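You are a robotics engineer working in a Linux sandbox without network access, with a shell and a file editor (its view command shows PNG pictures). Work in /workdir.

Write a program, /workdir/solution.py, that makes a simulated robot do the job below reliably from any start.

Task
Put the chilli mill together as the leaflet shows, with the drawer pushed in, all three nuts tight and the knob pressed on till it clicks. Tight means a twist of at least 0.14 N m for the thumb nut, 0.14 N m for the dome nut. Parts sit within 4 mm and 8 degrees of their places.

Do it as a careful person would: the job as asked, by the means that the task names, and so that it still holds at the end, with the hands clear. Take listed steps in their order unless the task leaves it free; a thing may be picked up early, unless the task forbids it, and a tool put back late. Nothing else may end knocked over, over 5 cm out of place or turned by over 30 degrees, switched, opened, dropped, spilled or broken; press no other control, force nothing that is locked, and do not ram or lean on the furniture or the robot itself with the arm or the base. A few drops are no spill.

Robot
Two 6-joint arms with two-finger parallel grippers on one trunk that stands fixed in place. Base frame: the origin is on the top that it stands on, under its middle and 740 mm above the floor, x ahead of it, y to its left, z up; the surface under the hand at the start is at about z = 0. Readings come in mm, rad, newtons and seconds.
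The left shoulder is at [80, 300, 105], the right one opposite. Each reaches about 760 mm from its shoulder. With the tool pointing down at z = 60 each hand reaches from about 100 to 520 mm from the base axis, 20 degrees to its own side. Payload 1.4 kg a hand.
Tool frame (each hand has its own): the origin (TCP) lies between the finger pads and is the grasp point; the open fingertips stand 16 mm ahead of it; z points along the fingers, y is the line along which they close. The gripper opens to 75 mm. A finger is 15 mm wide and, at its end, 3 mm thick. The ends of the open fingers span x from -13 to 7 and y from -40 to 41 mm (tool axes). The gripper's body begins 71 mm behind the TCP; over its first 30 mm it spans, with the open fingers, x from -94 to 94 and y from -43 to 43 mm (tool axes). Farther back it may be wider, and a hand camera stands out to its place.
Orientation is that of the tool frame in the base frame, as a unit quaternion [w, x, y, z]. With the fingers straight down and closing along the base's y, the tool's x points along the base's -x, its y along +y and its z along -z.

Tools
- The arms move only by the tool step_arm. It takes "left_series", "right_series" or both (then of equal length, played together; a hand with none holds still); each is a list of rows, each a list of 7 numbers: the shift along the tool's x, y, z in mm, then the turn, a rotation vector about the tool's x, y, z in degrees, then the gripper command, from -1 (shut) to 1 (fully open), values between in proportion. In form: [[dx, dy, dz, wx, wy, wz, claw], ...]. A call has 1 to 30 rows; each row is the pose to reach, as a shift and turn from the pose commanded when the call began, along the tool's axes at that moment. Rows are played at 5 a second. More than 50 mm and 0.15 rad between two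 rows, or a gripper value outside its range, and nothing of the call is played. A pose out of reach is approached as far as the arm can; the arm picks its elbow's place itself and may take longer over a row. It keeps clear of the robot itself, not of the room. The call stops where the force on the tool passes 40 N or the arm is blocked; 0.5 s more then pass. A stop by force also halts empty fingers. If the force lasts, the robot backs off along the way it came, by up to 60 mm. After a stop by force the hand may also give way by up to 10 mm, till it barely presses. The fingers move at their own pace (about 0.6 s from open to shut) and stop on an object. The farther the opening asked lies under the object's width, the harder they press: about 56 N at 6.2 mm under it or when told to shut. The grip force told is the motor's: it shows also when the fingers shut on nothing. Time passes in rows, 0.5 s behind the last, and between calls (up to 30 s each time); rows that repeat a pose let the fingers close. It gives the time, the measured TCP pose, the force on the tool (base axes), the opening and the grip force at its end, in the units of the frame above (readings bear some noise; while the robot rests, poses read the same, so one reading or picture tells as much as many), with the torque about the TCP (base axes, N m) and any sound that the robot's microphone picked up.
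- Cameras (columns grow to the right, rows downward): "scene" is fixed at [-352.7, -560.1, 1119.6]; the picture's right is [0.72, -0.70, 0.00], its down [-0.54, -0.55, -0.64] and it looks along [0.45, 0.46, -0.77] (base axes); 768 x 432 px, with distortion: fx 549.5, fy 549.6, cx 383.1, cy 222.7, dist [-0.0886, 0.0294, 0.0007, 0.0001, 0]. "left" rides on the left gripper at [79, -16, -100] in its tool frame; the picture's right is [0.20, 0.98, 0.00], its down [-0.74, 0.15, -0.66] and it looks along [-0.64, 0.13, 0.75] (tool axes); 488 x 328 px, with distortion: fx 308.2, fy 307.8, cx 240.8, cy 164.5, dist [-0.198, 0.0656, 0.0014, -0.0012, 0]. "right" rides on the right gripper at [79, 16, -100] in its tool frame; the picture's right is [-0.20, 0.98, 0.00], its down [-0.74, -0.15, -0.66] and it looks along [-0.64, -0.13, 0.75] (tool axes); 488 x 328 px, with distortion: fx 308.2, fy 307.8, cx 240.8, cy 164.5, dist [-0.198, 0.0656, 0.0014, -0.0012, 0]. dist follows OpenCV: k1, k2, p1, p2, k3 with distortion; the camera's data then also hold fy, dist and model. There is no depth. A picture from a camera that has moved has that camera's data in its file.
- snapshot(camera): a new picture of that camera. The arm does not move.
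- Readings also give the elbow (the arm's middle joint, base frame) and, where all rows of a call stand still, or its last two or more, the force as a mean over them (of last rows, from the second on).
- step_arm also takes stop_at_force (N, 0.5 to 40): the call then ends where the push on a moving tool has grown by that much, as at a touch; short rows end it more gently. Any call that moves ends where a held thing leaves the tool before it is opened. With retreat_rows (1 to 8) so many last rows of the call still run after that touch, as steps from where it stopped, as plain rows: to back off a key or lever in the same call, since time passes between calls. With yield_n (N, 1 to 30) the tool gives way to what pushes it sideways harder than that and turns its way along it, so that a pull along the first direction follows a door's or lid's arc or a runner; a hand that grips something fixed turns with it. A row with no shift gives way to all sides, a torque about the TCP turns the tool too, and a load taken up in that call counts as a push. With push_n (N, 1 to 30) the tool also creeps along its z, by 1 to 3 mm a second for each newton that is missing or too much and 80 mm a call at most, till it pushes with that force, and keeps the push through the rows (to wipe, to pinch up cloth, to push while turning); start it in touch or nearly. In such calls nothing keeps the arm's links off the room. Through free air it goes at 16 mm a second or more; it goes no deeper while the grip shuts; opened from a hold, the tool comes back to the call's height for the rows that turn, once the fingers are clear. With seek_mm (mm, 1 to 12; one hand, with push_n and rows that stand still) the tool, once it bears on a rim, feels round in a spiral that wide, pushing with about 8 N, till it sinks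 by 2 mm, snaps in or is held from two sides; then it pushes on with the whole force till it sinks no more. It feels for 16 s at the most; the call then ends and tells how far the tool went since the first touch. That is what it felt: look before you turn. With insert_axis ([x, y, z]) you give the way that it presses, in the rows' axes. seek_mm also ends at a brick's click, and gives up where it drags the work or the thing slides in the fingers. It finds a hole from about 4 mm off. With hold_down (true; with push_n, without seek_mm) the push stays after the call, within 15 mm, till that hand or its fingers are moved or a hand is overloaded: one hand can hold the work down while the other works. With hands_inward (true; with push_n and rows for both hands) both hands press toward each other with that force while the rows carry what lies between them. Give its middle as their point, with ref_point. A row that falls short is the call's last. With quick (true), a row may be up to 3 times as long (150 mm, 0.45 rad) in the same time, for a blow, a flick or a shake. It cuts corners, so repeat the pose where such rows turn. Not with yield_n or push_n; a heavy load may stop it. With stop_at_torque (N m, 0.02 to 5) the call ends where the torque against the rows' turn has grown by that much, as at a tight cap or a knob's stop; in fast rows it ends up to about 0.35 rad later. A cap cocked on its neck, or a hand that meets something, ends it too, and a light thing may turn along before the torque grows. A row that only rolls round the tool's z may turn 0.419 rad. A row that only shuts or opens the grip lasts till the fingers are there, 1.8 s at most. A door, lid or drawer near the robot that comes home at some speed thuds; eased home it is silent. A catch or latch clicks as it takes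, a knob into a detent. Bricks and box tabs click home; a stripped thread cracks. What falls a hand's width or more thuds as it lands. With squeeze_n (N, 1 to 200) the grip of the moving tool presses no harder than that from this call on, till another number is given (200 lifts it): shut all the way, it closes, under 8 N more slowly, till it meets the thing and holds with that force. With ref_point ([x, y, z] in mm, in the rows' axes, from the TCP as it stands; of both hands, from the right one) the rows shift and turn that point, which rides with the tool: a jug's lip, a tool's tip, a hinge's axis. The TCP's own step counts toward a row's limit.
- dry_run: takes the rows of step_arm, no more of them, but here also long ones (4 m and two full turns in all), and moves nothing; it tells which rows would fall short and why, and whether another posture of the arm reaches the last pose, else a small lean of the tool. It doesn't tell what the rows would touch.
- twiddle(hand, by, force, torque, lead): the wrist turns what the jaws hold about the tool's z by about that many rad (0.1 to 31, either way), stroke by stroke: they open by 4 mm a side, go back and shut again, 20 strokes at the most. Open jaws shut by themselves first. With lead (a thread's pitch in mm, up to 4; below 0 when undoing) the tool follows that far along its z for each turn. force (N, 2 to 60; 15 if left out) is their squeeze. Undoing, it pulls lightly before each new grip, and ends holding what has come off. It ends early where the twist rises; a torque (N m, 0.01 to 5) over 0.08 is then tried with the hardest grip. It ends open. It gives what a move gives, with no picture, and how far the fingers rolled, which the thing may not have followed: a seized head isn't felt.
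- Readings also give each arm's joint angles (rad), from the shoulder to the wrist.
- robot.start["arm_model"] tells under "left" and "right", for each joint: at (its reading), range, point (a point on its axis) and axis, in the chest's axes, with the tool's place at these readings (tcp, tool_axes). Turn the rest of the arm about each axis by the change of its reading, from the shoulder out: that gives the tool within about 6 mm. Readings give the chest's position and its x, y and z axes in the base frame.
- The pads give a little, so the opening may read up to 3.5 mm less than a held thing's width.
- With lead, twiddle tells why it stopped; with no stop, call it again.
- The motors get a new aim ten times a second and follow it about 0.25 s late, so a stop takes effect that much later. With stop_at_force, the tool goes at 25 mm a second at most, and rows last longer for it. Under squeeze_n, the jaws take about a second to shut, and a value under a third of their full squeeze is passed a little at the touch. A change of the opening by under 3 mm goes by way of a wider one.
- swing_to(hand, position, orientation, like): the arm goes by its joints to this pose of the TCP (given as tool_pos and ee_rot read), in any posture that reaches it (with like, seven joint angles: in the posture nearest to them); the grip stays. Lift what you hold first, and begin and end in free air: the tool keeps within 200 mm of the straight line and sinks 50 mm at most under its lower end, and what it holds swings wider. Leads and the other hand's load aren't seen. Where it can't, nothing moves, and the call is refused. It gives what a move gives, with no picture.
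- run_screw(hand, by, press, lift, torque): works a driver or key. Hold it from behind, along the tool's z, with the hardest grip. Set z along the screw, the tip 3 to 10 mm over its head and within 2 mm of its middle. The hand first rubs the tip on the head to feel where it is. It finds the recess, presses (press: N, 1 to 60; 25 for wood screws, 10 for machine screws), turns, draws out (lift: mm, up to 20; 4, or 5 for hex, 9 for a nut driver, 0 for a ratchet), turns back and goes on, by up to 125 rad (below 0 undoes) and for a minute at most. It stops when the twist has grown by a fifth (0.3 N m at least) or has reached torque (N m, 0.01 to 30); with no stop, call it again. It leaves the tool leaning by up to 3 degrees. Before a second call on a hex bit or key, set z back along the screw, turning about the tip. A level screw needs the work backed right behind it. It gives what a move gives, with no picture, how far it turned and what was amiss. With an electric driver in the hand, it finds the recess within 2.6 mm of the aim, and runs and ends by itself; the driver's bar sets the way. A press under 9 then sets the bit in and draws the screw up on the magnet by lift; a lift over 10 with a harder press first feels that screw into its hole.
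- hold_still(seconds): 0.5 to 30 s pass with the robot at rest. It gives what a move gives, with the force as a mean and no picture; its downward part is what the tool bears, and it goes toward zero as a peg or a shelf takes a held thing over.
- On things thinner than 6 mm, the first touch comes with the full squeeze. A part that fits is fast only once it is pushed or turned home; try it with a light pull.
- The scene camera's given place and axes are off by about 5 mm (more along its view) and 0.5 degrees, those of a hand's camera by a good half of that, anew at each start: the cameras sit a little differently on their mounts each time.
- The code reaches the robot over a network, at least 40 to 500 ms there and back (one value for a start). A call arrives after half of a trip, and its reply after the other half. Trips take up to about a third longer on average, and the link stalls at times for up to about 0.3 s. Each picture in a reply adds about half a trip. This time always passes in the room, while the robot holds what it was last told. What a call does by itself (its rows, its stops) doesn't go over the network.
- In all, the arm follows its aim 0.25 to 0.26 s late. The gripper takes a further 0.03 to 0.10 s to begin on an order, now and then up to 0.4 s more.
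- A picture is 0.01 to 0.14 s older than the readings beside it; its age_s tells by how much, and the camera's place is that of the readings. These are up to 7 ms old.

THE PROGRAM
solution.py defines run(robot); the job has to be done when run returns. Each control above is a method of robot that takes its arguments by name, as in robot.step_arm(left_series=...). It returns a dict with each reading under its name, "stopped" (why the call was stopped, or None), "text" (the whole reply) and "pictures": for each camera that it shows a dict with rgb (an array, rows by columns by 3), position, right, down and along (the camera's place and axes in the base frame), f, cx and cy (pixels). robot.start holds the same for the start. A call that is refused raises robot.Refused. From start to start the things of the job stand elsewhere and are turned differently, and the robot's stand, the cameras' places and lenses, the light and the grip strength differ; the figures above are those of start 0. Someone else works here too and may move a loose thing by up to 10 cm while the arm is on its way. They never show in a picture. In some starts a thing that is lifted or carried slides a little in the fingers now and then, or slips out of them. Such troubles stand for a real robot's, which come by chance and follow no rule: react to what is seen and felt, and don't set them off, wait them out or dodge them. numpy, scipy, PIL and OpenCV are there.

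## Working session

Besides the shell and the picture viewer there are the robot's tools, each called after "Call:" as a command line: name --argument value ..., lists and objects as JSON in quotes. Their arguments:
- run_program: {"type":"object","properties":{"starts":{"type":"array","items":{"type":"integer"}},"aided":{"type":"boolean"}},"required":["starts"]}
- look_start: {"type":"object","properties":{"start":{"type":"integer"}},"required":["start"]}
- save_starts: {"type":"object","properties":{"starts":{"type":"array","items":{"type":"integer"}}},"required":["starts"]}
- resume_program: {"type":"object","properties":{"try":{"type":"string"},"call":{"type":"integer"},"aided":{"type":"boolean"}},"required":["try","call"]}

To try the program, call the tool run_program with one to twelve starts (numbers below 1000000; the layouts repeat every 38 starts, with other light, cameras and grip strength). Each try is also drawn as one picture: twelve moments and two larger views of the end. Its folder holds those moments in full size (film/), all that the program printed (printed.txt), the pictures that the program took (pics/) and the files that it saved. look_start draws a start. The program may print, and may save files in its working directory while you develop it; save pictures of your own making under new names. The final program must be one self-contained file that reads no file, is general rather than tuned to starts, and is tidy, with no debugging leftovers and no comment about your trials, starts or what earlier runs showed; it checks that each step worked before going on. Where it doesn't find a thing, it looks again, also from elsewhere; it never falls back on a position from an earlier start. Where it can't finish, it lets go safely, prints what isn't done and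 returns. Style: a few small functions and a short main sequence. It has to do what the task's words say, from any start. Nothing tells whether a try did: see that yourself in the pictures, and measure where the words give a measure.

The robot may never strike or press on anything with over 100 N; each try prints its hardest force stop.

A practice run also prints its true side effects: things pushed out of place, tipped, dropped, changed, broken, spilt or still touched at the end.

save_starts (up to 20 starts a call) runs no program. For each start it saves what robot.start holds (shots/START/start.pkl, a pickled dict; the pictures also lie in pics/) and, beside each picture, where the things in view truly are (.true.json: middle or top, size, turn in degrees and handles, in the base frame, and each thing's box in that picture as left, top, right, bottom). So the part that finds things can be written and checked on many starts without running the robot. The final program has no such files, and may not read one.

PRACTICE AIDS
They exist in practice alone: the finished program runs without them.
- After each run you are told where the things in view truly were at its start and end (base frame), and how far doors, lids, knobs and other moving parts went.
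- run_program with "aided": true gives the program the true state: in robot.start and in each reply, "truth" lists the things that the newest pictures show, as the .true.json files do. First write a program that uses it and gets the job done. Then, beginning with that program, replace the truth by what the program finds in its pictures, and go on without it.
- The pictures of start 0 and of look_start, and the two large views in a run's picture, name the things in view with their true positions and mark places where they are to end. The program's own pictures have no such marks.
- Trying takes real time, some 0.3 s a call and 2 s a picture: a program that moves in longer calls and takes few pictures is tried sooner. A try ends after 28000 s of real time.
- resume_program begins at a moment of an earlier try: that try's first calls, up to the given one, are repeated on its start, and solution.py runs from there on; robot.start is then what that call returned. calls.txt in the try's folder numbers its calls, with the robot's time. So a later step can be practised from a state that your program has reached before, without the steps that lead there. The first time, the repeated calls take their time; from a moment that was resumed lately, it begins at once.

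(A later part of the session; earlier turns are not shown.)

```bash
cd /workdir/dev; cat src/00* src/10_geometry* src/20_shapes*
```

```text
"""Puts the chilli mill together as its leaflet shows.

Lengths are in mm and poses are 4 x 4 matrices. A twist is a shift followed by a rotation vector
in degrees, like a row of step_arm. Things are located by fitting their edges to the pictures.
"""
from contextlib import suppress
from dataclasses import dataclass, field
from functools import cache, cached_property

import cv2
import numpy as np
from numpy.linalg import inv, norm
from scipy.ndimage import maximum_filter, minimum_filter
from scipy.spatial.transform import Rotation


class Trouble(Exception):
    """A step did not work."""


# ---------------------------------------------------------------- geometry

def unit(v):
    return v / np.maximum(norm(v, axis=-1, keepdims=True), 1e-9)


def frame(axes, origin):
    pose = np.zeros(np.shape(axes)[:-2] + (4, 4))
    pose[..., :3, :3], pose[..., :3, 3], pose[..., 3, 3] = axes, origin, 1
    return pose


def twist(x):
    x = np.asarray(x, float)
    axes = Rotation.from_rotvec(x.reshape(-1, 6)[:, 3:], degrees=True).as_matrix()
    return frame(axes.reshape(x.shape[:-1] + (3, 3)), x[..., :3])


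def untwist(pose):
    turn = Rotation.from_matrix(pose[..., :3, :3].reshape(-1, 3, 3)).as_rotvec(degrees=True)
    return np.concatenate([pose[..., :3, 3], turn.reshape(pose.shape[:-2] + (3,))], -1)


def move(x=0, y=0, z=0, roll=0, pitch=0, yaw=0):
    """The pose of a twist; arrays give an array of poses."""
    return twist(np.stack(np.broadcast_arrays(x, y, z, roll, pitch, yaw), -1))


def apply(pose, points):
    return points @ np.swapaxes(pose[..., :3, :3], -1, -2) + pose[..., None, :3, 3]


def spread(*sigmas):
    return np.diag(np.square(sigmas, dtype=float))


def lean(pose):
    """Degrees between a pose's z and the vertical."""
    return np.degrees(np.arccos(np.clip(pose[..., 2, 2], -1, 1)))


def heading(pose):
    return np.degrees(np.arctan2(pose[..., 1, 0] - pose[..., 0, 1], pose[..., 0, 0] + pose[..., 1, 1]))


def wrap(angle, period=360):
    return (angle + period / 2) % period - period / 2


# ---------------------------------------------------------------- shapes

def lathe(*profile, at=(0, 0, 0), sides=32):
    """A solid of revolution from (radius, height) pairs; six sides give a hexagon by its flats."""
    angle = np.arange(sides) * 2 * np.pi / sides
    grow = 1 / np.cos(np.pi / sides) ** (1 if sides == 6 else 0.6)
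    ring = grow * np.c_[np.cos(angle), np.sin(angle), 0 * angle]
    return np.array([r * ring + (0, 0, z) for r, z in profile]) + at


def tube(inner, outer, z0, z1, **options):
    return lathe((inner, z0), (outer, z0), (outer, z1), (inner, z1), (inner, z0), **options)


def loft(*rectangles):
    """A solid through rectangles given as (x0, x1, y0, y1, z)."""
    return np.array([[(x0, y0, z), (x1, y0, z), (x1, y1, z), (x0, y1, z)]
                     for x0, x1, y0, y1, z in rectangles], float)


def box(x0, x1, y0, y1, z0, z1):
    middle = ((x0 + x1) / 2,) * 2 + ((y0 + y1) / 2,) * 2
    return loft((*middle, z0), (x0, x1, y0, y1, z0), (x0, x1, y0, y1, z1), (*middle, z1))


def mouth(radius, z, **options):
    """The rim of a hole in a flat top."""
    return lathe((radius + 1, z + 0.02), (radius, z + 0.02), (radius, z - 0.5), **options)


def along_x(solid):
    return solid[..., [2, 0, 1]]


def hidden(points, faces):
    """Which points lie behind one of the faces, seen from the origin."""
    normal = np.cross(faces[:, 2] - faces[:, 0], faces[:, 3] - faces[:, 1])
    depth = (normal * faces[:, 0]).sum(1)
    front = depth < -1e-6
    faces, normal, depth = faces[front], normal[front], depth[front]
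    ray = unit(points)
    behind = (points - 0.7 * ray) @ normal.T < depth
    for k in range(4):
        behind &= ray @ np.cross(faces[:, k], faces[:, k - 1]).T >= -1e-9
    return behind.any(1)


class Shape:
    """Solids as faces that hide, edge pieces that show and rounded blocks to keep clear of."""

    def __init__(self, *solids, step=1.5):
        faces, edges = [], []
        for rings in solids:
            onward = np.roll(rings, -1, 1)
            quads = np.stack([rings[:-1], onward[:-1], onward[1:], rings[1:]], 2)
            normal = unit(np.cross(quads[:, :, 2] - quads[:, :, 0], quads[:, :, 3] - quads[:, :, 1]))
            faces.append(quads.reshape(-1, 4, 3))
            edges.append(np.stack([rings[:-1], rings[1:], normal, np.roll(normal, 1, 1)], 2).reshape(-1, 4, 3))
            n = len(normal) - (not np.allclose(rings[0], rings[-1]))
            edges.append(np.stack([rings[1:], onward[1:], normal, np.roll(normal, -1, 0)], 2)[:n].reshape(-1, 4, 3))
        self.faces = np.concatenate(faces)
        start, end, left, right = np.concatenate(edges).transpose(1, 0, 2)
        bend = (left * right).sum(1)
        count = np.ceil(norm(end - start, axis=1) / step - 1e-3).astype(int) * (bend < 0.9999)
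        edge = np.repeat(np.arange(len(count)), count)
        self.pieces = (end - start)[edge] / count[edge, None]
        rank = np.arange(len(edge)) - (np.cumsum(count) - count)[edge]
        self.points = start[edge] + (rank[:, None] + 0.5) * self.pieces
        self.normals, self.sharp = np.stack([left[edge], right[edge]]), bend[edge] < 0.8
        low, high = (np.array([end(s, axis=(0, 1)) for s in solids]) for end in (np.min, np.max))
        round_ = np.array([s.shape[1] > 4 and np.ptp(s[0, :, 2]) == np.ptp(s[1, :, 2]) == 0 for s in solids])
        self.blocks = (low + high) / 2, (high - low) / 2, round_ * (high - low)[:, 1] / 2
        self.middle = (low.min(0) + high.max(0)) / 2
        self.radius = norm(self.points - self.middle, axis=1).max()

    def outline(self, eye):
        """Indices of the edge pieces that show from eye."""
        facing = (self.normals * unit(eye - self.points)).sum(2)
        rim = (facing[0] > 0) != (facing[1] > 0)
        index = np.flatnonzero(rim | self.sharp & (facing > 0.05).all(0))
        return index[~hidden(self.points[index] - eye, self.faces - eye)]

    def distance(self, points):
        """Signed distance of points from the blocks."""
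        nearest = np.inf
        for middle, half, corner in zip(*self.blocks):
            x, y, z = (abs(points[..., k] - middle[k]) - half[k] for k in range(3))
            flat = corner_distance(x + corner, y + corner) - corner
            nearest = np.minimum(nearest, corner_distance(flat, z))
        return nearest


def corner_distance(a, b):
    return np.sqrt(np.maximum(a, 0) ** 2 + np.maximum(b, 0) ** 2) + np.minimum(np.maximum(a, b), 0)


def case_shape():
    plate = loft((-54, 54, -79, 79, 72.15), (-55.4, 55.4, -80.9, 80.9, 72.15), (-55.4, 55.4, -80.9, 80.9, 79.8),
                 (-18.9, 18.9, -18.9, 18.9, 79.8), (-18.9, 18.9, -18.9, 18.9, 72.15), (0, 0, 0, 0, 72.15))
    body = along_x(loft((-29.5, 29.5, 21.3, 60.6, 35), (-29.5, 29.5, 21.3, 60.6, -54.8),
                        (-79.5, 79.5, 21.29, 72.14, -54.8), (-79.5, 79.5, 21.29, 72.14, 54.8), (0, 0, 50, 50, 54.8)))
    plinth = loft(*[(d - 76.1, 65.2 - d, d - 91, 91 - d, z) for d, z in
                    [(9, 0), (3, 0), (0.9, 0.9), (0, 3), (0, 4.5), (0.9, 6.3), (3, 7), (20, 7)]])
    studs = [lathe((3.9, 79.81), (2.7, 79.81), (2.7, 96.7), (1.9, 98), (0, 98), at=(0, y, 0), sides=16) for y in (66, -66)]
    return Shape(plate, body, box(-73.2, 54.8, -79.5, 79.5, 7, 21.3), plinth, *studs, mouth(14.8, 72.15), step=3)


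def drawer_solids():
    tray = loft((0, 0, 0, 0, 0), (-25.2, 65, -27.9, 27.9, 0), (-25.2, 65, -27.9, 27.9, 35.4),
                (-25.19, 61.5, -24.3, 24.3, 35.4), (-25.19, 61.5, -24.3, 24.3, 3.8), (0, 0, 0, 0, 3.8))
    pull = along_x(lathe((0, -54), (7, -54), (8.9, -51.9), (8.9, -42.9), (4.8, -42.9), (4.8, -32.4), sides=20))
    return tray, box(-32.4, -25.2, -32.7, 32.7, 0, 41.4), pull + (0, 0, 22.9)


def finger_shape(side):
    return Shape(loft(*[(x0, x1, *sorted((side * y0, side * y1)), z) for x0, x1, y0, y1, z in [
        (0, 0, 9, 9, -62), (-71.9, 6.6, 3.7, 27.7, -62), (-28.7, 6.7, 0.57, 7.2, -13),
        (-5.2, 6.5, -0.3, 2.6, 13.6), (0, 0, 1, 1, 13.6)]]))


CASE = case_shape()
BOARD = Shape(loft(*[(-159.4, 159.4, -379.5, 379.5, z) for z in (1, 8.6)], (0, 0, 0, 0, 8.6)), step=8)
BOARD_TOP, CASE_TOP = 10, 79.8
BOARD_UNDER_CASE = move(19.5, 0, -BOARD_TOP)
FINGERS = {side: finger_shape(side) for side in (1, -1)}
PALM = Shape(box(-94, 12, -50, 50, -82, -58), step=50)
HAND = Shape(box(-94, 12, -65, 65, -105, -58), box(-72, 7, -50, 50, -58, -13), box(-29, 7, -42, 42, -13, 14),
             box(-90, 0, -45, 45, -260, -105), box(0, 96, -34, 34, -135, -82), step=50)
LINK = Shape(box(-40, 300, -45, 45, -45, 45), step=50)
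ARM_FOOT = Shape(box(-38, 38, -102, 102, 0, 22), box(-45, 45, -45, 45, 0, 75), lathe((0, 0), (50, 0), (50, 140), (0, 140)), step=50)
MAST_FOOT = Shape(lathe((0, 0), (52, 0), (52, 35), (0, 35)), lathe((0, 35), (36, 35), (36, 120), (0, 120)), step=50)
MAST = Shape(lathe((0, 0), (34, 0), (34, 600), (0, 600)), step=50)
DRAWER_LANE = Shape(box(-200, -50, -48, 48, 12, 60), step=50)
UNSEEN = Shape(box(-160, 160, -380, 380, 0, 140), step=50)
CLUTTER = Shape(lathe((0, 0), (22, 0), (22, 34), (0, 34), sides=8), step=50)
LEAFLET_ROOM = Shape(box(0, 120, -310, 310, 0, 290), step=50)


STEEL, IRON, BRASS, RED = (0.02, -0.02, -0.45), (0, 0.05, -1.35), (0.23, -0.98, -0.45), (0.98, -0.04, -1.45)
OAK, WALNUT = (0.27, -0.39, -0.85), (0.3, -0.24, -0.88)


@dataclass(frozen=True, eq=False)
class Kind:
    """A kind of part. Its frame is upright as fitted, with z through the place where it is gripped."""
    name: str
    shape: Shape
    tint: tuple             # as View.tints gives it
    symmetry: int           # yaws that look alike
    width: float            # between the fingers
    heights: tuple          # of the finger pads
    tipping: float          # the lean from which it still falls back upright
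    grip_step: int = 10     # degrees between the directions it can be gripped from


DRAWER = Kind('drawer', Shape(*drawer_solids(), step=2.5), OAK, 1, 56, (22, 28), 50, 180)
PULL = Kind('drawer pull', Shape(*(s + (66, 0, 0) for s in drawer_solids())), BRASS, 1, 0, (21,), 0)
SPINDLE = Kind('spindle', Shape(
    lathe((0, 0), (13.7, 0), (13.7, 6.8), (6.2, 22.4), (0, 22.4)), lathe((5.9, 22.4), (5.9, 99.1), (5.3, 99.6), (0, 99.6)),
    lathe((3.9, 99.6), (3.9, 109.4), (0, 109.4), sides=6),
    lathe((2.9, 109.4), (2.9, 120.4), (2, 121.9), (0, 121.9), sides=16)), STEEL, 6, 12, (54, 64), 10)
RING = Kind('burr ring', Shape(box(-17.8, 17.8, -17.8, 17.8, 0, 17.3), mouth(14.7, 17.3)), STEEL, 4, 36, (14, 16), 55, 90)
HOPPER = Kind('hopper', Shape(
    lathe((0, 0), (29.3, 0), (29.3, 58.1), (26.8, 58.1), (25.6, 25), (0, 25)), box(-8.8, 8.8, -61, 61, 0, 4.69),
    *[tube(3.4, 11, 0, 4.7, at=(0, y, 0), sides=20) for y in (66, -66)], step=2), RED, 2, 58.5, (42, 48), 40)
NUT = Kind('thumb nut', Shape(lathe((3.2, 0), (8.2, 0), (8.2, 5.1)), tube(3.2, 12.35, 5.1, 15)), BRASS, 36, 24.7, (10, 12), 38)
LID = Kind('lid', Shape(tube(6.5, 25, 0, 5.5), tube(6.5, 29.6, 5.5, 8.1), tube(6.5, 11.85, 8.1, 20.9)), IRON, 36, 23.7, (17, 19), 70)
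SPACER = Kind('spacer ring', Shape(tube(7.3, 16.8, 0, 11)), BRASS, 36, 33.6, (7.5, 9), 65)
CRANK = Kind('crank', Shape(
    lathe((0, 0), (10.8, 0), (10.8, 11.7), (0, 11.7)), mouth(4.25, 11.7, sides=6), box(-6.75, 6.75, -85.7, -5, 0.3, 5.4),
    lathe((4.9, 5.41), (3.9, 5.41), (3.9, 25.1), (2.9, 25.9), (0, 25.9), at=(0, -78.1, 0), sides=16)), STEEL, 1, 21.6, (8, 9.5), 45)
DOME = Kind('dome nut', Shape(lathe((0, 0), (12.4, 0), (12.4, 13.3), (9.9, 17.1), (4.95, 20), (0, 20.2))), STEEL, 36, 24.8, (8, 10), 50)
KNOB = Kind('knob', Shape(lathe((0, 0), (9.8, 0), (11.5, 11.4), (14.1, 21.5), (13.9, 28.7), (10.5, 34.1), (0, 35.1))),
            WALNUT, 36, 28, (23, 26), 20)
CRANK_PIN = Kind('crank pin', Shape(lathe((0, 5), (3.9, 5), (3.9, 26), (0, 26))), STEEL, 36, 7.8, (17, 19), 0)
PARTS = (DRAWER, SPINDLE, RING, HOPPER, NUT, NUT, LID, SPACER, CRANK, DOME, KNOB)


@dataclass(eq=False)
class Thing:
    shape: Shape
    pose: np.ndarray
    kind: Kind = None
    failed: list = field(default_factory=list)      # (carry, penalty, degrees it extends to) that did not work

    @property
    def middle(self):
        return apply(self.pose, self.shape.middle)[0]

    def distance(self, points):
        return self.shape.distance((points - self.pose[:3, 3]) @ self.pose[:3, :3])

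cat: 'src/00*': No such file or directory
```

```bash
cd /workdir/dev; cat src/30_vision.py src/40_arm.py
```

```text
# ---------------------------------------------------------------- seeing

class View:
    """A picture and the pose of its camera."""

    def __init__(self, picture):
        self.rgb = np.asarray(picture['rgb'], np.float32)
        self.smooth = cv2.GaussianBlur(self.rgb, (0, 0), 0.6)
        self.size = np.array(self.rgb.shape[1::-1])
        self.focus = np.array([picture['f'], picture.get('fy', picture['f'])])
        self.centre = np.array([picture['cx'], picture['cy']])
        self.distortion = np.array(picture.get('dist', np.zeros(5)), float)
        axes = np.c_[picture['right'], picture['down'], picture['along']]
        self.pose = frame(Rotation.from_matrix(axes).as_matrix(), picture['position'])
        self.cover, self.near = [], []      # the camera's own hand, and the rest of the robot
        self.white = None

    def project(self, points):
        """Pixels of points in the camera's frame."""
        x, y = (points[..., k] / np.maximum(points[..., 2], 1) for k in (0, 1))
        r = np.minimum(x * x + y * y, 2)
        k1, k2, p1, p2, k3 = self.distortion
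        gain = 1 + r * (k1 + r * (k2 + r * k3))
        return self.centre + self.focus * np.stack([x * gain + 2 * p1 * x * y + p2 * (r + 2 * x * x),
                                                    y * gain + 2 * p2 * x * y + p1 * (r + 2 * y * y)], -1)

    def pixels(self, points):
        return self.project(apply(inv(self.pose), points))

    def inside(self, pixels, margin=3):
        return ((pixels > margin) & (pixels < self.size - 1 - margin)).all(-1)

    def sample(self, image, pixels):
        return cv2.remap(image, np.float32(pixels), None, cv2.INTER_CUBIC, borderMode=cv2.BORDER_REPLICATE)

    @cached_property
    def gradients(self):
        image = 2 * np.sqrt(self.smooth + 15)
        gx, gy = cv2.Sobel(image, -1, 1, 0, scale=1 / 8), cv2.Sobel(image, -1, 0, 1, scale=1 / 8)
        return (gx * gx).sum(2), (gy * gy).sum(2), (gx * gy).sum(2)

    @cached_property
    def grain(self):
        """The direction of the edges as (cos, sin) of twice their normal's angle; zero where there is none."""
        xx, yy, xy = self.gradients
        floor = cv2.GaussianBlur(xx + yy, (0, 0), 2) * 0.3 + 0.25 + 4 * np.median(xx + yy)
        return np.dstack([xx - yy, 2 * xy]) / (xx + yy + floor)[..., None]

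    def tints(self, points):
        """Redness, blueness and brightness, against the white of the board, of the pixels that show points."""
        colours = self.sample(self.smooth, self.pixels(points)[None])[0]
        red, green, blue = np.log((colours.clip(0) + 8) / (self.white + 8)).T
        return np.c_[red - green, blue - green, green]

    def support(self, pixels, normals):
        """How well the picture has edges across these normals, from -1 to 1."""
        grain = self.sample(self.grain, pixels)
        return grain[..., 0] * (normals[:, 0] ** 2 - normals[:, 1] ** 2) + grain[..., 1] * 2 * normals.prod(1)

    def nearest_edges(self, pixels, normals, sigma):
        """Offset along each normal of the likeliest edge, and its strength from 0 to 1."""
        offset = np.arange(-np.ceil(2.5 * sigma) - 1.5, np.ceil(2.5 * sigma) + 1.6, 0.5)
        line = pixels[:, None] + offset[:, None] * normals[:, None]
        sideways = normals[:, None, ::-1] * (1, -1)
        colour = sum(self.sample(self.smooth, line + k * sideways) for k in (-1, 0, 1)) / 3
        grey = colour[:, 1:-1].mean(2).clip(0) + 5
        slope = norm(colour[:, 2:] - colour[:, :-2], axis=2) * grey ** 0.6      # undoes the camera's gamma
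        before, peak, after = slope[:, :-2], slope[:, 1:-1], slope[:, 2:]
        place = offset[2:-2] + np.clip((before - after) / np.minimum(before - 2 * peak + after, -1e-6), -1, 1) / 4
        strength = peak / (grey[:, 1:-1] + 5) ** 1.1 * (peak >= before) * (peak > after)
        best = np.arange(len(pixels)), np.argmax(np.minimum(strength, 3) * np.exp(-0.3 * (place / sigma) ** 2), 1)
        return place[best], np.minimum(strength[best] / 1.5, 1) ** 2

    def unhidden(self, points, things):
        """Which points are in the picture and not behind any of the things."""
        eye = self.pose[:3, 3]
        local = apply(inv(self.pose), points)
        seen = self.inside(self.project(local)) & (local[:, 2] > 20)
        rays = unit(points - eye)
        for thing in things:
            towards = thing.middle - eye
            near = seen & (norm(np.cross(rays, towards), axis=1) < thing.shape.radius)
            if near.any():
                seen[near] = ~hidden(points[near] - eye, apply(thing.pose, thing.shape.faces) - eye)
        return seen

    def edges(self, things, others=()):
        """The edge pieces of things that show, as an array of (middle, extent)."""
        found = []
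        for thing in things:
            index = thing.shape.outline((inv(thing.pose) @ self.pose)[:3, 3])
            points = apply(thing.pose, thing.shape.points[index])
            seen = self.unhidden(points, [t for t in (*things, *others, *self.cover, *self.near) if t is not thing])
            found.append(np.stack([points, thing.shape.pieces[index] @ thing.pose[:3, :3].T], 1)[seen])
        return np.concatenate(found)


@dataclass
class Fit:
    """How far edges had to move about their pivot to meet the picture."""
    twist: np.ndarray
    spread: np.ndarray
    support: float = 0      # mean over the edges
    length: float = 0       # of the edges, in pixels
    share: float = 1        # of the thing that shows

    @property
    def evidence(self):
        return (self.support - 0.3) * self.length ** 0.7


def fit_edges(view, edges, pivot, prior, guesses=2, start=None):
    """Move edges by a twist about pivot, with covariance prior, till they lie on those of the picture."""
    if len(edges) < 8:
        return Fit(np.zeros(6), prior)
    camera = inv(view.pose) @ pivot
    ends = apply(inv(pivot), np.stack([edges[:, 0], edges[:, 0] + 0.1 * edges[:, 1]]))

    def place(x):
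        pixels, ahead = view.project(apply(camera @ twist(x), ends))
        nudged = view.project(apply(camera @ twist(x + 0.01 * np.eye(6)), ends[0]))
        lengths = 10 * norm(ahead - pixels, axis=1)
        return pixels, unit(ahead - pixels)[:, ::-1] * (1, -1), lengths, (nudged - pixels).transpose(1, 2, 0) / 0.01

    def refine(x, sigma):
        for sigma in (*np.geomspace(sigma, 0.8, 3 + int(sigma)), 0.6, 0.6):
            pixels, normals, lengths, slopes = place(x)
            offset, strength = view.nearest_edges(pixels, normals, sigma)
            across = np.einsum('nk,nkj->nj', normals, slopes)
            weight = strength * np.minimum(lengths, 8) / 8 / (sigma ** 2 + offset ** 2) * view.inside(pixels)
            information = across.T * weight @ across + inv(prior)
            x = x + np.linalg.solve(information, across.T @ (weight * offset) - np.linalg.solve(prior, x))
        pixels, normals, lengths, _ = place(x)
        support = view.support(pixels[None], normals)[0] @ lengths / lengths.sum()
        return Fit(x, inv(information), support, lengths.sum())

    if start is not None:
        return refine(start, 1.5)
    pixels, normals, lengths, slopes = place(np.zeros(6))
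    mean = np.average(slopes, 0, lengths)
    roam = mean @ prior @ mean.T + 0.25 * np.eye(2)
    gain = prior @ mean.T @ inv(roam)
    # What no shift in the picture accounts for; its chief mode is tried both ways if it is large.
    rest = np.linalg.cholesky(prior - gain @ mean @ prior)
    powers, modes = np.linalg.eigh(np.einsum('nki,nkj,n->ij', slopes @ rest, slopes @ rest, lengths / lengths.sum()))
    sigma, fits = np.clip(np.sqrt(powers.sum()), 1.2, 6), []
    for x in np.outer((0, 1.3, -1.3)[:3 if powers[-1] > 20 and guesses > 1 else 1], rest @ modes[:, -1]):
        fits += [refine(x + gain @ s, sigma) for s in best_shifts(view, *place(x)[:3], roam, sigma, guesses)]
    return max(fits, key=lambda f: f.support - 0.004 * f.twist @ np.linalg.solve(prior, f.twist))


def best_shifts(view, pixels, normals, lengths, roam, blur, count):
    """The shifts in the picture, of covariance roam, that bring the most edge pieces onto edges."""
    reach = int(min(3 * np.sqrt(roam.diagonal().max()) + 1, 90))
    pixels = pixels.clip(0, view.size - 1)
    low = np.floor(pixels.min(0)).astype(int)
    column, row = (np.round(pixels).astype(int) - low).T
    pattern = np.zeros((row.max() + 1, column.max() + 1, 2), np.float32)
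    np.add.at(pattern, (row, column),
              np.c_[normals[:, 0] ** 2 - normals[:, 1] ** 2, 2 * normals.prod(1)] * lengths[:, None] / lengths.sum())
    padded = cv2.copyMakeBorder(view.grain, *[reach] * 4, cv2.BORDER_CONSTANT)
    window = padded[low[1]:low[1] + len(pattern) + 2 * reach, low[0]:low[0] + pattern.shape[1] + 2 * reach]
    score = cv2.GaussianBlur(cv2.matchTemplate(window, pattern, cv2.TM_CCORR), (0, 0), blur / 2)
    shifts = np.dstack(np.meshgrid(*[np.arange(-reach, reach + 1)] * 2))
    score = np.float32(score * np.exp(-0.03 * np.einsum('abi,ij,abj->ab', shifts, inv(roam), shifts)))
    peaks = score >= cv2.dilate(score, np.ones((5, 5)))
    return shifts[peaks][np.argsort(-score[peaks])[:count]]


def fit_thing(view, thing, prior, others=(), pivot=None, guesses=2):
    """The pose near thing.pose that fits the picture best, and that fit."""
    pivot = move(*thing.middle) if pivot is None else pivot
    others = [t for t in others if t is not thing]
    fit = fit_edges(view, view.edges([thing], others), pivot, prior, guesses)
    change = pivot @ twist(fit.twist) @ inv(pivot)
    edges = view.edges([Thing(thing.shape, change @ thing.pose)], others)
    edges = np.stack([apply(inv(change), edges[:, 0]), edges[:, 1] @ change[:3, :3]], 1)
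    fit = fit_edges(view, edges, pivot, prior, start=fit.twist)
    return pivot @ twist(fit.twist) @ inv(pivot) @ thing.pose, fit


# ---------------------------------------------------------------- arms

PAD = 9                     # the middle of the finger pads lies this far ahead of the TCP
OPEN = 75
AXES = (2, 1, 1, 1, 0, 2)   # of the joints: swivel, shoulder, elbow, wrist pitch, wrist yaw, roll
STIFFNESS = np.array([80, 80, 80, 10, 10, 10])     # of the joints, N m per rad
# How far a joint sags, and how far friction keeps it behind its aim: in rad, without and per unit of leverage.
SAG = np.array([(0, -3.3, -22, -4.5, 0, 0), (0, 7.9, 22.4, 26.3, 0, 0)]) / 1000
DRAG = np.array([(5, 1.2, 5.6, 7.5, 17, 14), (0, 16.2, 12, 50, 0, 0)]) / 1000
# Errors of the readings: joint offsets, sag of the pitch joints, place of the base, and a rest that varies with posture.
ERRORS = spread(*[0.025] * 6, *[0.015] * 3, 11, 11, 3, *[0.004] * 6)


def spin(axis, angle):
    """Poses turned about one coordinate axis by angles in radians."""
    pose = np.zeros(np.shape(angle) + (4, 4)) + np.eye(4)
    a, b = (axis + 1) % 3, (axis + 2) % 3
    pose[..., a, a] = pose[..., b, b] = np.cos(angle)
    pose[..., b, a], pose[..., a, b] = np.sin(angle), -np.sin(angle)
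    return pose


def hand_balls(side, opening):
    """The hand as rows of (x, y, z, radius, room wanted) in the tool's frame."""
    balls = []
    for z, count in ((13.2, 4), (8, 4), (2, 4), (-5, 5), (-13, 5), (-24, 5), (-38, 5), (-54, 4)):
        radius = np.interp(z, (-62, -13, 13.6), (14, 3.6, 1.5))
        back = np.interp(z, (-62, -13, 13.6), (-74, -33, -7))
        balls += [(x, y * (opening / 2 + radius), z, radius, np.interp(z, (-30, 13), (12, 4)))
                  for x in np.linspace(back + radius, 7 - radius, count) for y in (1, -1)]
    balls += [(x, y, -86, 20, 14) for x in (-78, -44, -8) for y in (-30, 0, 30)]
    balls += [(-44, 0, z, 38, 15) for z in (-115, -160)]
    y = -16 if side == 'left' else 16
    return np.array(balls + [(79, y, -100, 16, 14), (55, y, -108, 9, 12), (30, y, -116, 9, 12), (5, y, -124, 9, 12)])


def hand_cover(tool, opening):
    """The parts of the hand that show in its camera."""
    return [Thing(shape, tool @ move(y=side * opening / 2)) for side, shape in FINGERS.items()] + [Thing(PALM, tool)]


class Arm:
    """One arm: its kinematics, the errors of its readings as learnt from pictures, and its moves."""

    def __init__(self, robot, side):
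        self.robot, self.side, self.twin = robot, side, None
        model, chest = robot.start['arm_model'][side], np.array(robot.start['chest position'])
        joints = [0, 1, 3, 4, 5, 6]
        points, axes = np.array(model['point'])[joints] + chest, np.array(model['axis'])[joints]
        tool = frame(Rotation.from_matrix(np.transpose(model['tool_axes'])).as_matrix(), model['tcp'] + chest)
        wrist = points[4] + axes[4] * ((points[5] - points[4]) @ axes[4])
        self.base = points[0] * (1, 1, 0)
        self.shoulder = norm((points[1] - self.base)[:2]), points[1, 2]
        self.lengths = norm(np.diff([*points[1:4], wrist], axis=0), axis=1)
        self.offset = (tool[:3, 3] - wrist) @ tool[:3, :3]
        self.links = [move(*self.base), move(self.shoulder[0], 0, self.shoulder[1]), move(self.lengths[0]),
                      move(self.lengths[1]), move(self.lengths[2], pitch=90), move()]
        self.read = self.inverse(tool)
        ranges = np.array(model['range'])[joints]
        middle = (self.read + ranges.mean(1) - np.array(model['at'])[joints]) * (0, 1, 1, 1, 0, 0)
        self.limits = middle - np.ptp(ranges, axis=1) / 2, middle + np.ptp(ranges, axis=1) / 2
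        self.limits[0][2] = 0.25                                # the elbow stays bent

        self.stated_mount = inv(tool) @ View(robot.start['pictures'][side]).pose
        self.mount, self.mount_spread = self.stated_mount, spread(2, 2, 3.5, 0.2, 0.2, 0.2)
        self.error, self.error_spread = np.zeros(18), ERRORS
        self.sighted_at, self.white = self.read, np.full(3, 160)
        self.aim, self.trim = None, np.zeros((2, 6))            # the trim corrects SAG and DRAG
        self.claw, self.opening = 1.0, robot.start[side + '_width']
        self.load, self.grip = None, None                       # the thing held, and its pose in the tool's frame

    def chain(self, joints):
        """The frames of the six joints and of the tool."""
        frames, pose = [], np.eye(4)
        for k, link in enumerate(self.links):
            pose = pose @ link @ spin(AXES[k], joints[..., k])
            frames.append(pose)
        return frames + [pose @ move(*self.offset)]

    def forward(self, joints):
        return self.chain(joints)[-1]

    def inverse(self, tool):
        """Joint angles for tool poses; the elbow is straight for a pose out of reach."""
        x, y, z = np.moveaxis(apply(tool, -self.offset[None])[..., 0, :] - self.base, -1, 0)
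        swivel = np.arctan2(y, x)
        local = spin(2, -swivel) @ tool
        pitch = np.arctan2(-local[..., 2, 2], local[..., 0, 2])
        yaw = np.arcsin(np.clip(-local[..., 1, 2], -1, 1))
        roll = np.arctan2(local[..., 1, 0], local[..., 1, 1])
        upper, fore, hand = self.lengths
        out, down = np.hypot(x, y) - self.shoulder[0] - hand * np.cos(pitch), self.shoulder[1] - z - hand * np.sin(pitch)
        elbow = np.arccos(np.clip((out ** 2 + down ** 2 - upper ** 2 - fore ** 2) / (2 * upper * fore), -1, 1))
        shoulder = np.arctan2(down, out) - np.arctan2(fore * np.sin(elbow), upper + fore * np.cos(elbow))
        return np.stack([swivel, shoulder, elbow, pitch - shoulder - elbow, yaw, roll], -1)

    def leverage(self, joints):
        """A measure of the weight that each joint bears."""
        reach = self.lengths * np.cos(np.cumsum(joints[..., 1:4], -1)) * (1, 1, 2)
        leverage = np.zeros(joints.shape)
        leverage[..., 1:4] = np.cumsum(reach[..., ::-1], -1)[..., ::-1] / 300
        return leverage

    def bias(self, read, error):
        """True joint angles less their readings."""
        return error[..., :6] + error[..., 12:] + error[..., [6, 6, 7, 8, 6, 6]] * self.leverage(read)

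    def tool_at(self, read, error=None):
        """Where the tool truly is at these readings."""
        error = self.error if error is None else error
        tool = self.forward(read + self.bias(read, error))
        tool[..., :3, 3] += error[..., 9:12]
        return tool

    def joints_for(self, tool):
        """The readings at which the tool is truly at these poses."""
        true = self.inverse(move(*-self.error[9:12]) @ tool)
        return true - self.bias(true - self.bias(true, self.error), self.error)

    def nearest(self, tool, point=(0, 0, 0)):
        """Joints for tool poses, leaning the tool about a point of it as far as the joint limits ask."""
        place = (tool @ move(*point))[..., :3, 3]
        for _ in range(6):
            joints = np.clip(self.joints_for(tool), self.limits[0] + 0.05, self.limits[1] - 0.05)
            axes = self.tool_at(joints)[..., :3, :3]
            tool = frame(axes, place - axes @ point)
        return joints

    def slack(self, joints):
        return np.minimum(joints - self.limits[0], self.limits[1] - joints)

    def self_gap(self, joints):
        """About the room that the hand has before the robot keeps it off its upper arm, trunk or other shoulder."""
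        frames = self.chain(joints)
        hand = apply(frames[6], np.linspace((0, 0, -70), -self.offset, 4))
        x, y, z = np.moveaxis(apply(inv(frames[1]), hand), -1, 0)
        upper = np.hypot(x - np.clip(x, 0, self.lengths[0]), np.hypot(y, z)) - 134
        trunk = norm(hand[..., :2], axis=-1) - (100, 100, 110, 120)
        shoulder = norm((hand - self.base * (1, -1, 1))[..., :2], axis=-1) - 134
        return np.minimum.reduce([upper, trunk, shoulder]).min(-1)

    def allows(self, tool):
        """Ask the robot whether it lets the tool come down to a pose."""
        above, there = self.nearest(np.array([move(z=120) @ tool, tool]))
        path = np.r_[np.linspace(self.read, above, 5)[1:], np.linspace(above, there, 5)[1:]]
        rows = untwist(inv(self.forward(self.read if self.aim is None else self.aim)) @ self.forward(path))
        return 'last pose' not in self.robot.dry_run(**{self.side + '_series': np.c_[rows, np.zeros(8)].tolist()})['text']

    @property
    def tool(self):
        return self.tool_at(self.read)

    def balls(self, joints, opening):
        """Middles, radii and room wanted of balls that cover the hand and the arm."""
        frames = self.chain(joints + self.bias(joints, self.error))
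        hand = hand_balls(self.side, opening)
        middles = [apply(frames[6], hand[:, :3])]
        middles += [apply(frames[k], np.outer(np.linspace(0.4, 1, 4), (self.lengths[k - 1], 0, 0))) for k in (1, 2)]
        return (np.concatenate(middles, -2) + self.error[9:12],
                np.r_[hand[:, 3], [45] * 8], np.r_[hand[:, 4], [20] * 8])

    def body(self):
        """The arm as things that the other one keeps clear of."""
        frames = self.chain(self.read + self.bias(self.read, self.error))
        return [Thing(shape, move(*self.error[9:12]) @ frames[k]) for shape, k in ((LINK, 1), (LINK, 2), (HAND, 6))]

    def call(self, control, **arguments):
        """Use one of the robot's controls and take in its readings; a stop cancels the aims of both arms."""
        try:
            reply = getattr(self.robot, control)(**arguments)
        except self.robot.Refused as refusal:
            self.aim = None
            raise Trouble('a move is refused: %s' % refusal)
        axes = Rotation.from_quat(np.roll(reply[self.side + '_ee_rot'], -1)).as_matrix()
        self.read = self.inverse(frame(axes, reply[self.side + '_tool_pos']))
        self.opening = reply[self.side + '_width']
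        if self.load:
            self.load.pose = self.tool @ self.grip
        if reply['stopped']:
            self.aim = self.twin.aim = None
        return reply

    def command(self, aims, claws=None, **options):
        """Send joint aims as they are, in rows short enough for step_arm."""
        claws = np.broadcast_to(self.claw if claws is None else claws, len(aims))
        if self.aim is None:
            here = self.forward(self.read)
            self.call('swing_to', hand=self.side, position=here[:3, 3].tolist(),
                      orientation=np.roll(Rotation.from_matrix(here[:3, :3]).as_quat(), 1).tolist())
            self.aim = self.inverse(here)
        rows, last = [], self.aim
        for aim, claw in zip(np.clip(aims, self.limits[0] + 0.003, self.limits[1] - 0.003), claws):
            count = int(strides(self.forward(np.linspace(last, aim, 9))).sum() * (0.39 if 'quick' in options else 1.15)) + 1
            rows += [(joints, claw) for joints in np.linspace(last, aim, count + 1)[1:]]
            last = aim
        for first in range(0, len(rows), 30):
            joints, claws = map(np.array, zip(*rows[first:first + 30]))
            series = np.c_[untwist(inv(self.forward(self.aim)) @ self.forward(joints)), claws]
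            self.aim, self.claw = joints[-1], claws[-1]
            reply = self.call('step_arm', **{self.side + '_series': series.tolist()}, **options)
            if reply['stopped']:
                break
        return reply

    def lead(self, joints, way):
        """How far the aims must lie beyond joints that move a way, from -1 to 1."""
        leverage = self.leverage(joints)
        return way * (DRAG[0] + DRAG[1] * abs(leverage) + self.trim[1]) - SAG[0] - SAG[1] * leverage + self.trim[0]

    def ways(self, path):
        return np.clip(np.diff(path, axis=0, prepend=self.read[None]) / 0.0015, -1, 1)

    def ahead(self, path):
        """The aims that take the joints along a path in spite of friction, sag and the wrist's lag."""
        lag = np.diff(path, axis=0, append=path[-1:]) * (0, 0, 0, 0.45, 0.45, 0.45)
        return path + self.lead(path, self.ways(path)) + lag

    def follow(self, path, rest=2, **options):
        aims = self.ahead(np.atleast_2d(path))
        return self.command([*aims, *[aims[-1]] * rest], **options)

    def line(self, goal, speed=100):
        """Joints for rows along a straight line to a tool pose, at about that many mm a second."""
        start = self.tool
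        change = untwist(inv(start) @ goal)
        count = int(max(norm(change[:3]), 3 * norm(change[3:])) * 5 / speed) + 1
        return self.nearest(start @ twist(np.outer(np.arange(1, count + 1) / count, change)))

    def settle(self, path, within=1.0):
        """Follow a path through free air, then creep up on its end, learning the trim."""
        trim = self.trim
        for _ in range(5):
            way = self.ways(path)[-1]
            self.follow(path, rest=1)
            path, miss = path[-1:], np.clip(path[-1] - self.read, -0.012, 0.012) * (abs(way) == 1)
            self.trim = np.clip(0.97 * self.trim + 0.35 * np.array([miss, miss * way]), -0.012, 0.012)
            off = norm((self.forward(path[0]) - self.forward(self.read))[:3, 3])
            if off < within:
                return
        if off > 5:
            self.trim = trim
            raise Trouble('the %s arm does not get to its place' % self.side)

    def strain(self, joints, point, force):
        """How far the aims must lie beyond these joints to exert a force at a point."""
        frames = self.chain(joints)
        torques = [np.cross(point - f[:3, 3], force) @ f[:3, axis] for f, axis in zip(frames, AXES)]
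        return np.array(torques) / 1000 / STIFFNESS

    def skid(self, point):
        """How a point of the hand gives way for each mm that it is pushed up."""
        yielded = self.tool_at(self.read + self.strain(self.read, point, (0, 0, 0.1)))
        shift = apply(yielded @ inv(self.tool), point)[0] - point
        return shift / shift[2]

    def set_opening(self, opening, **options):
        claw = np.clip(2 * opening / OPEN - 1, -1, 1)
        if claw != self.claw or options:
            self.command([self.read + self.lead(self.read, 0)] * 2, claw, **options)

    def snapshot(self):
        view = View(self.robot.snapshot(camera=self.side)['pictures'][self.side])
        self.read = self.inverse(view.pose @ inv(self.stated_mount))
        self.anchor(view)
        return view

    def anchor(self, view):
        """Place the camera, the fingers and the load where the arm is now believed to be."""
        tool = self.tool
        view.pose = tool @ self.mount
        view.cover = hand_cover(tool, self.opening)
        if self.load:
            self.load.pose = tool @ self.grip

    def sight_fingers(self, view):
        """Learn from the fingers' edges how the camera sits on the hand."""
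        edges = view.edges(view.cover[:2])
        edges = edges[apply(inv(self.tool), edges[:, 0])[:, 2] > -50]
        fit = fit_edges(view, edges, view.pose, self.mount_spread)
        if fit.support > 0.3:
            self.mount, self.mount_spread = self.mount @ inv(twist(fit.twist)), fit.spread + spread(*[0.1] * 3, *[0.02] * 3)
            self.anchor(view)
        return fit

    def sight(self, view, fixed, others):
        """Learn the arm's errors from where fixed things show; doubt what was learnt before if they fit badly."""
        keep = np.exp(-norm(self.read - self.sighted_at) / 0.5)
        fade = np.r_[np.ones(12), [keep] * 6]
        self.error, self.error_spread = self.error * fade, fade[:, None] * self.error_spread * fade
        self.error_spread[12:, 12:] += spread(4, 4, 4, 4, 4, 8) * (1.25 - keep ** 2) / 1e6
        self.sighted_at = self.read
        self.anchor(view)
        error, tool, edges, best = self.error, self.tool, view.edges(fixed, others), Fit(np.zeros(6), None, 0.3)
        slopes = -untwist(inv(tool) @ self.tool_at(self.read, error + 1e-4 * np.eye(18))).T / 1e-4
        for known, handicap in ((self.error_spread, 0), (self.error_spread + ERRORS / 2, 0.1)):
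            prior = slopes @ known @ slopes.T
            fit = fit_edges(view, edges, tool, prior)
            if fit.support - handicap > best.support and fit.length > 250 + 4000 * handicap:
                best, gain = fit, known @ slopes.T @ inv(prior)
                self.error, self.error_spread = error + gain @ fit.twist, known - gain @ (prior - fit.spread) @ gain.T
            if best.support > 0.47 or fit.length < 650:
                break
        self.anchor(view)
        return best


def strides(tools):
    """The steps between tool poses as shares of the longest row that step_arm takes."""
    steps = untwist(inv(tools[:-1]) @ tools[1:])
    return np.maximum(norm(steps[:, :3], axis=1) / 50, norm(steps[:, 3:], axis=1) / 8.5)
```

```bash
cd /workdir/dev; cat src/50_plan.py src/60_find.py
```

```text
# ---------------------------------------------------------------- planning

BLOCKED = 1000              # the cost of a pose that collides or is out of reach
TOO_DEAR = 100
AZIMUTHS = np.arange(0, 360, 10)
TILTS = np.arange(-67.5, 76, 7.5)


@cache
def grips(kind):
    """Tool poses in a part's frame by (azimuth, tilt, height), and what each costs by itself."""
    azimuth, tilt, height = np.meshgrid(AZIMUTHS, TILTS, kind.heights, indexing='ij')
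    tools = move(z=height, yaw=azimuth) @ move(pitch=180 - tilt) @ move(z=-PAD)
    hand = hand_balls('left', kind.width + 6.5)
    gap = kind.shape.distance(apply(tools, hand[:, :3])) - hand[:, 3]
    clear = (gap > np.where(hand[:, 2] > -70, 2.5, 8)).all(-1) & (azimuth % kind.grip_step == 0)
    return tools, np.where(clear, ((tilt - 8) / 45) ** 2 + 0.05 * (height - kind.heights[0]), BLOCKED)


def without(things, *unwanted):
    return [thing for thing in things if thing not in unwanted]


def shortfall(share):
    """The cost of having only this share of the room wanted."""
    return (np.maximum(1 - share, 0) ** 2).sum(-1) + BLOCKED * (share < 0).any(-1)


class Bench:
    """What is known of the things around the robot."""

    def __init__(self, robot):
        self.robot = robot
        self.arms = [Arm(robot, side) for side in ('left', 'right')]
        self.arms[0].twin, self.arms[1].twin = self.arms[::-1]
        self.case = self.board = None
        self.loose, self.fitted, self.clutter, self.lost = [], [], [], []

    def near_arms(self):
        return [arm for arm in self.arms if abs(arm.base[1] - self.case.pose[1, 3]) < 760]

    def things(self):
        return [self.case, *self.fitted, *self.loose]

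    def missing(self):
        kinds = [part.kind for part in self.loose + self.fitted]
        return [kind for kind in dict.fromkeys(PARTS) if kinds.count(kind) < PARTS.count(kind)]

    def level(self, points):
        """The height of the table, the board or the case under points."""
        on_board, on_case = (thing.distance(points * (1, 1, 0) + (0, 0, z)) < 0 for thing, z in ((self.board, 5), (self.case, 60)))
        return BOARD_TOP * on_board + CASE_TOP * on_case

    def resting(self, shape, pose):
        """A pose moved up or down till the shape stands on what lies under it."""
        points = apply(pose, shape.points[::3])
        return move(z=(self.level(points) - points[:, 2]).max()) @ pose

    def forget(self, part):
        """A part is not where it was thought to be."""
        self.loose.remove(part)
        self.lost.append(part)

    def fixtures(self):
        trunk = move(*np.mean([arm.error[9:11] for arm in self.arms], 0))
        return [Thing(MAST_FOOT, trunk), Thing(MAST, trunk @ move(z=80, pitch=-20)),
                *(Thing(ARM_FOOT, trunk @ move(*arm.base)) for arm in self.arms)]

    def obstacles(self):
        return [*self.things(), *self.clutter, *self.fixtures(), Thing(LEAFLET_ROOM, self.board.pose @ move(178, pitch=18))]

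    def crowding(self, points, radii, room, obstacles):
        """The cost of balls coming near the table, the board and the obstacles."""
        share = (np.minimum(points[..., 2], self.board.distance(points)) - radii) / np.maximum(room - 2.5, 1.5)
        radii, room = np.broadcast_to(radii, share.shape), np.broadcast_to(room, share.shape)
        for thing in obstacles:
            near = ((points - thing.middle) ** 2).sum(-1) < (thing.shape.radius + radii + room) ** 2
            if near.any():
                share[near] = np.minimum(share[near], (thing.distance(points[near]) - radii[near]) / room[near])
        return shortfall(share)

    def posture_cost(self, arm, joints, opening, obstacles):
        """What postures cost for being near joint limits or obstacles."""
        cost = 4 * shortfall((arm.slack(joints) - 0.03) / 0.15) + 0.5 * np.maximum(-arm.self_gap(joints), 0)
        free = cost < BLOCKED
        if free.any():
            cost[free] += self.crowding(*arm.balls(joints[free], opening), obstacles) / 2
        return cost

    def stance_costs(self, kind, pose, rise, obstacles, so_far=0):
        """By (arm, azimuth, tilt, height), so_far plus the cost of handling a part at a pose and lifting it by rise."""
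        tools, own = grips(kind)
        costs = np.where(own < BLOCKED, np.zeros((2, 1, 1, 1)) + so_far, BLOCKED)
        wide, shut = min(kind.width + 12, OPEN), kind.width
        for arm, cost in zip(self.arms, costs):
            for lift, back, opening in ((0, 0, wide), (rise, 0, shut), (12, 38, wide), (rise / 2, 0, shut)):
                free = cost < TOO_DEAR
                if free.any():
                    joints = arm.joints_for(move(z=lift) @ pose @ tools[free] @ move(z=-back))
                    cost[free] += self.posture_cost(arm, joints, opening, obstacles + (arm.twin.body() if arm.twin.load else [])) / 2
            free = cost < TOO_DEAR
            middle, eyes = apply(pose, kind.shape.middle), (pose @ tools[free] @ arm.mount)[:, None, :3, 3]
            sight = middle + np.linspace(0.2, 0.8, 7)[:, None] * (eyes - middle)
            cost[free] += np.minimum(self.crowding(sight, 4, 10, obstacles), 4)
        return np.where(costs < TOO_DEAR, costs, BLOCKED)

    def route(self, arm, goal):
        """Joint rows from here to the goal, raised as far as what lies between asks."""
        ends = arm.tool_at(np.array([arm.read, goal]))
        inward = unit((arm.base - ends[:, :3, 3]) * (1, 1, 0))
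        obstacles = without(self.obstacles() + arm.twin.body(), arm.load)
        best, least = None, np.inf
        for height, pull in [(0, 0)] + [(h, p) for h in (70, 120, 170, 220, 270, 330, 400) for p in (0, 70, -60)]:
            raised = ends.copy()
            raised[:, 2, 3] = np.maximum(raised[:, 2, 3], height)
            vias = [arm.read, *arm.nearest(raised)[:1], *arm.nearest(frame(raised[:, :3, :3], raised[:, :3, 3] + pull * inward)),
                    *arm.nearest(raised)[1:], goal] if height else [arm.read, goal]
            path = np.concatenate([np.linspace(a, b, int(2.4 * strides(arm.forward(np.linspace(a, b, 5))).sum()) + 2)[1:]
                                   for a, b in zip(vias, vias[1:]) if abs(a - b).max() > 0.01] or [[goal]])
            if 0.3 * len(path) >= least:
                continue
            points, radii, room = arm.balls(path, arm.opening)
            if arm.load:
                carried = arm.load.shape.points[::len(arm.load.shape.points) // 60]
                points = np.concatenate([points, apply(arm.tool_at(path) @ arm.grip, carried)], 1)
                radii, room = np.r_[radii, [0] * len(carried)], np.r_[room, [4] * len(carried)]
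            costs = self.crowding(points, radii, room + 16, obstacles)
            costs[:min(np.argmin(costs >= BLOCKED), 4)] /= 20      # the way out of a tight place
            cost = 0.3 * len(path) + 3 * costs.sum() + 0.2 * np.maximum(-arm.self_gap(path), 0).sum()
            if cost < least:
                best, least = path, cost
        if least >= 3 * BLOCKED:
            raise Trouble('there is no free way for the %s arm' % arm.side)
        return best[(len(best) - 1) % 2::2]


@dataclass
class Carry:
    """One way to take a part from where it lies to a goal."""
    cost: float
    arm: Arm
    tool: np.ndarray        # the grip, in the part's frame
    goal: np.ndarray
    final: bool = True      # or the goal is a stopover


def cheapest(costs):
    return np.unravel_index(costs.argmin(), costs.shape)


def free_places(bench, part, count=4):
    """Places on the board with room for a part, near it and the mill but apart from each other."""
    x, y = np.meshgrid(np.arange(-110, 111, 20), np.arange(-320, 321, 20))
    places = apply(bench.board.pose, np.c_[x.ravel(), y.ravel(), np.full(x.size, 25)])
    lane = Thing(DRAWER_LANE, bench.case.pose)
    room = np.min([thing.distance(places) for thing in (lane, *without(bench.obstacles(), part))], 0)
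    room = np.minimum(room, np.minimum(160 - abs(x), 380 - abs(y)).ravel() + 15) - part.shape.radius
    worth = np.minimum(room, 60) - 0.08 * sum(norm(places - thing.middle, axis=1) for thing in (part, bench.case))
    found = []
    while len(found) < count and (room > 18).any():
        found.append(places[np.argmax(np.where(room > 18, worth, -np.inf))])
        room[norm(places - found[-1], axis=1) < 110] = 0
    return found


def stopovers(bench, part, leans):
    """Poses in which a part may be let go on the board, each with the pose that it then rests in."""
    up = part.pose[2, :3]
    hinge = unit(np.cross(up, (0, 0, 1))) if lean(part.pose) > 1 else np.array([1, 0, 0])
    for place in free_places(bench, part):
        for angle in leans:
            for yaw in range(0, 360, 30):
                held = move(*place, yaw=yaw) @ twist([0, 0, 0, *angle * hinge]) @ move(*-part.shape.middle)
                upright = move(*place, yaw=yaw) @ move(*-part.shape.middle)
                yield [bench.resting(part.shape, pose) for pose in (held, upright if angle <= part.kind.tipping else held)]


def plan(bench, part, goal, rise, aside=False):
    """The cheapest carry that brings a part to a goal or, failing that, to where it can be gripped better."""
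    kind, obstacles = part.kind, without(bench.obstacles(), part)
    tools, own = grips(kind)
    turns = np.arange(0, len(AZIMUTHS), len(AZIMUTHS) // kind.symmetry)
    there = bench.stance_costs(kind, goal, rise, obstacles)
    there = np.array([np.roll(there, -turn, 1) for turn in turns])
    here = bench.stance_costs(kind, part.pose, 30, obstacles, own)
    for carry, penalty, angle in part.failed:
        here[bench.arms.index(carry.arm)] += penalty * (norm(untwist(inv(tools) @ carry.tool)[..., 3:], axis=-1) < angle)
    turn, side, *grip = cheapest(here + there)
    best = Carry(BLOCKED if aside else (here + there).min(), bench.arms[side], tools[tuple(grip)],
                 goal @ move(yaw=AZIMUTHS[turns[turn]]))
    for leans, fee in (([0], 5), ([0.8 * kind.tipping, 90], 12)):
        if best.cost < fee + 1 or leans[0] and lean(part.pose) < 40:
            break
        for held, rest in stopovers(bench, part, leans):
            first = bench.stance_costs(kind, held, 30, obstacles, here)
            if first.min() + fee < min(best.cost, TOO_DEAR):
                second = bench.stance_costs(kind, rest, 30, obstacles, own + there.min(0)).min()
                cost = fee + first.min() + min(second, 60 + lean(rest) / 5)
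                if cost < best.cost:
                    side, *grip = cheapest(first)
                    best = Carry(cost, bench.arms[side], tools[tuple(grip)], held, False)
    return best


# ---------------------------------------------------------------- finding

def balance(bench, arm, view):
    """Take the view's white from the board, or else from the camera's last picture of it."""
    x, y = np.meshgrid(np.arange(-150, 151, 20), np.arange(-370, 371, 20))
    points = apply(bench.board.pose, np.c_[x.ravel(), y.ravel(), np.full(x.size, BOARD_TOP)])
    points = points[view.unhidden(points, [bench.case, *view.cover, *view.near])]
    if len(points) > 30:
        arm.white = np.median(view.sample(view.smooth, view.pixels(points)[None])[0], 0)
    view.white = arm.white


def look(bench, arm):
    """A picture from the hand, its camera placed by the mill and, away from that, by the board."""
    view = arm.snapshot()
    if not arm.load and arm.opening > 25:
        arm.sight_fingers(view)
    view.near = bench.fixtures() + arm.twin.body() + arm.body()[:1]
    fixed = [bench.case, *(part for part in bench.fitted if part.kind not in (CRANK, KNOB))]
    if norm((arm.tool - bench.case.pose)[:2, 3]) > 130:
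        fixed.append(bench.board)
    arm.sight(view, fixed, without(bench.things(), *fixed))
    balance(bench, arm, view)
    return view


def travel(bench, arm, tool):
    make_room(bench, arm)
    stopped = arm.follow(bench.route(arm, arm.nearest(tool)))['stopped']
    if stopped:
        raise Trouble('the %s arm was stopped on its way' % arm.side)


def track(bench, view, part, sigma):
    """Correct a resting part's pose from a picture; tell whether it was seen."""
    guess, tilt, best = part.pose, 3, 0.3
    level = min((0, BOARD_TOP), key=lambda z: abs(z - guess[2, 3]))
    if lean(guess) < 3 and abs(level - guess[2, 3]) < 5:
        guess, tilt = move(*guess[:2, 3], level + 0.5 * (guess[2, 3] - level), yaw=heading(guess)), 0.7
    for play, handicap in ((sigma, 0), (3 * sigma, 0.08)):
        prior = spread(play, play, max(2, play / 2), tilt, tilt, min(1.5 * play, 12))
        pose, fit = fit_thing(view, Thing(part.shape, guess, part.kind), prior, without(bench.things(), part), guesses=int(2 + play / 4))
        if fit.support - handicap > best:
            best, part.pose = fit.support - handicap, pose
        if best > 0.45:
            break
    return best > 0.3


def close_look(bench, point, used=()):
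    """A picture of a point from near by, if possible from another side than the views used so far."""
    azimuth, tilt = np.meshgrid(np.arange(0, 360, 20), (-15, 0, 15, 30))
    tools = move(*point, yaw=azimuth.ravel()) @ move(pitch=180 - tilt.ravel()) @ move(z=np.array([[-75], [-120]]))
    tools, obstacles, costs = tools.reshape(-1, 4, 4), bench.obstacles(), []
    for arm in bench.arms:
        joints, rays = arm.joints_for(tools), (tools @ arm.mount)[:, :3, 3] - point
        cost = bench.posture_cost(arm, joints, OPEN, obstacles) + 0.5 * abs(joints - arm.read).max(1) + norm(rays, axis=1) / 40
        solid = [thing for thing in obstacles if thing.distance(point) > 3]
        cost += np.minimum(bench.crowding(point + np.linspace(0.15, 0.8, 8)[:, None] * rays[:, None], 4, 10, solid), 10)
        cost += sum(6 * np.maximum(unit(rays) @ unit(view.pose[:3, 3] - point) - 0.5, 0) for view in used)
        costs.append(cost + 4 * abs(unit(rays)[:, 2] - 0.7) + BLOCKED * bool(arm.load))
    side, best = cheapest(np.array(costs))
    if costs[side][best] >= BLOCKED:
        raise Trouble('a place cannot be looked at')
    arm = bench.arms[side]
    arm.set_opening(OPEN)
    travel(bench, arm, tools[best])
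    return look(bench, arm)


def make_room(bench, arm):
    """Take the other arm out of this one's way."""
    other = arm.twin
    parked = other.nearest(move(*other.base, yaw=55 * np.sign(other.base[1])) @ move(170, 0, 250, pitch=160))
    if other in bench.near_arms() and not other.load and abs(other.read - parked)[:4].max() > 0.2:
        other.follow(bench.route(other, parked), rest=0)
```

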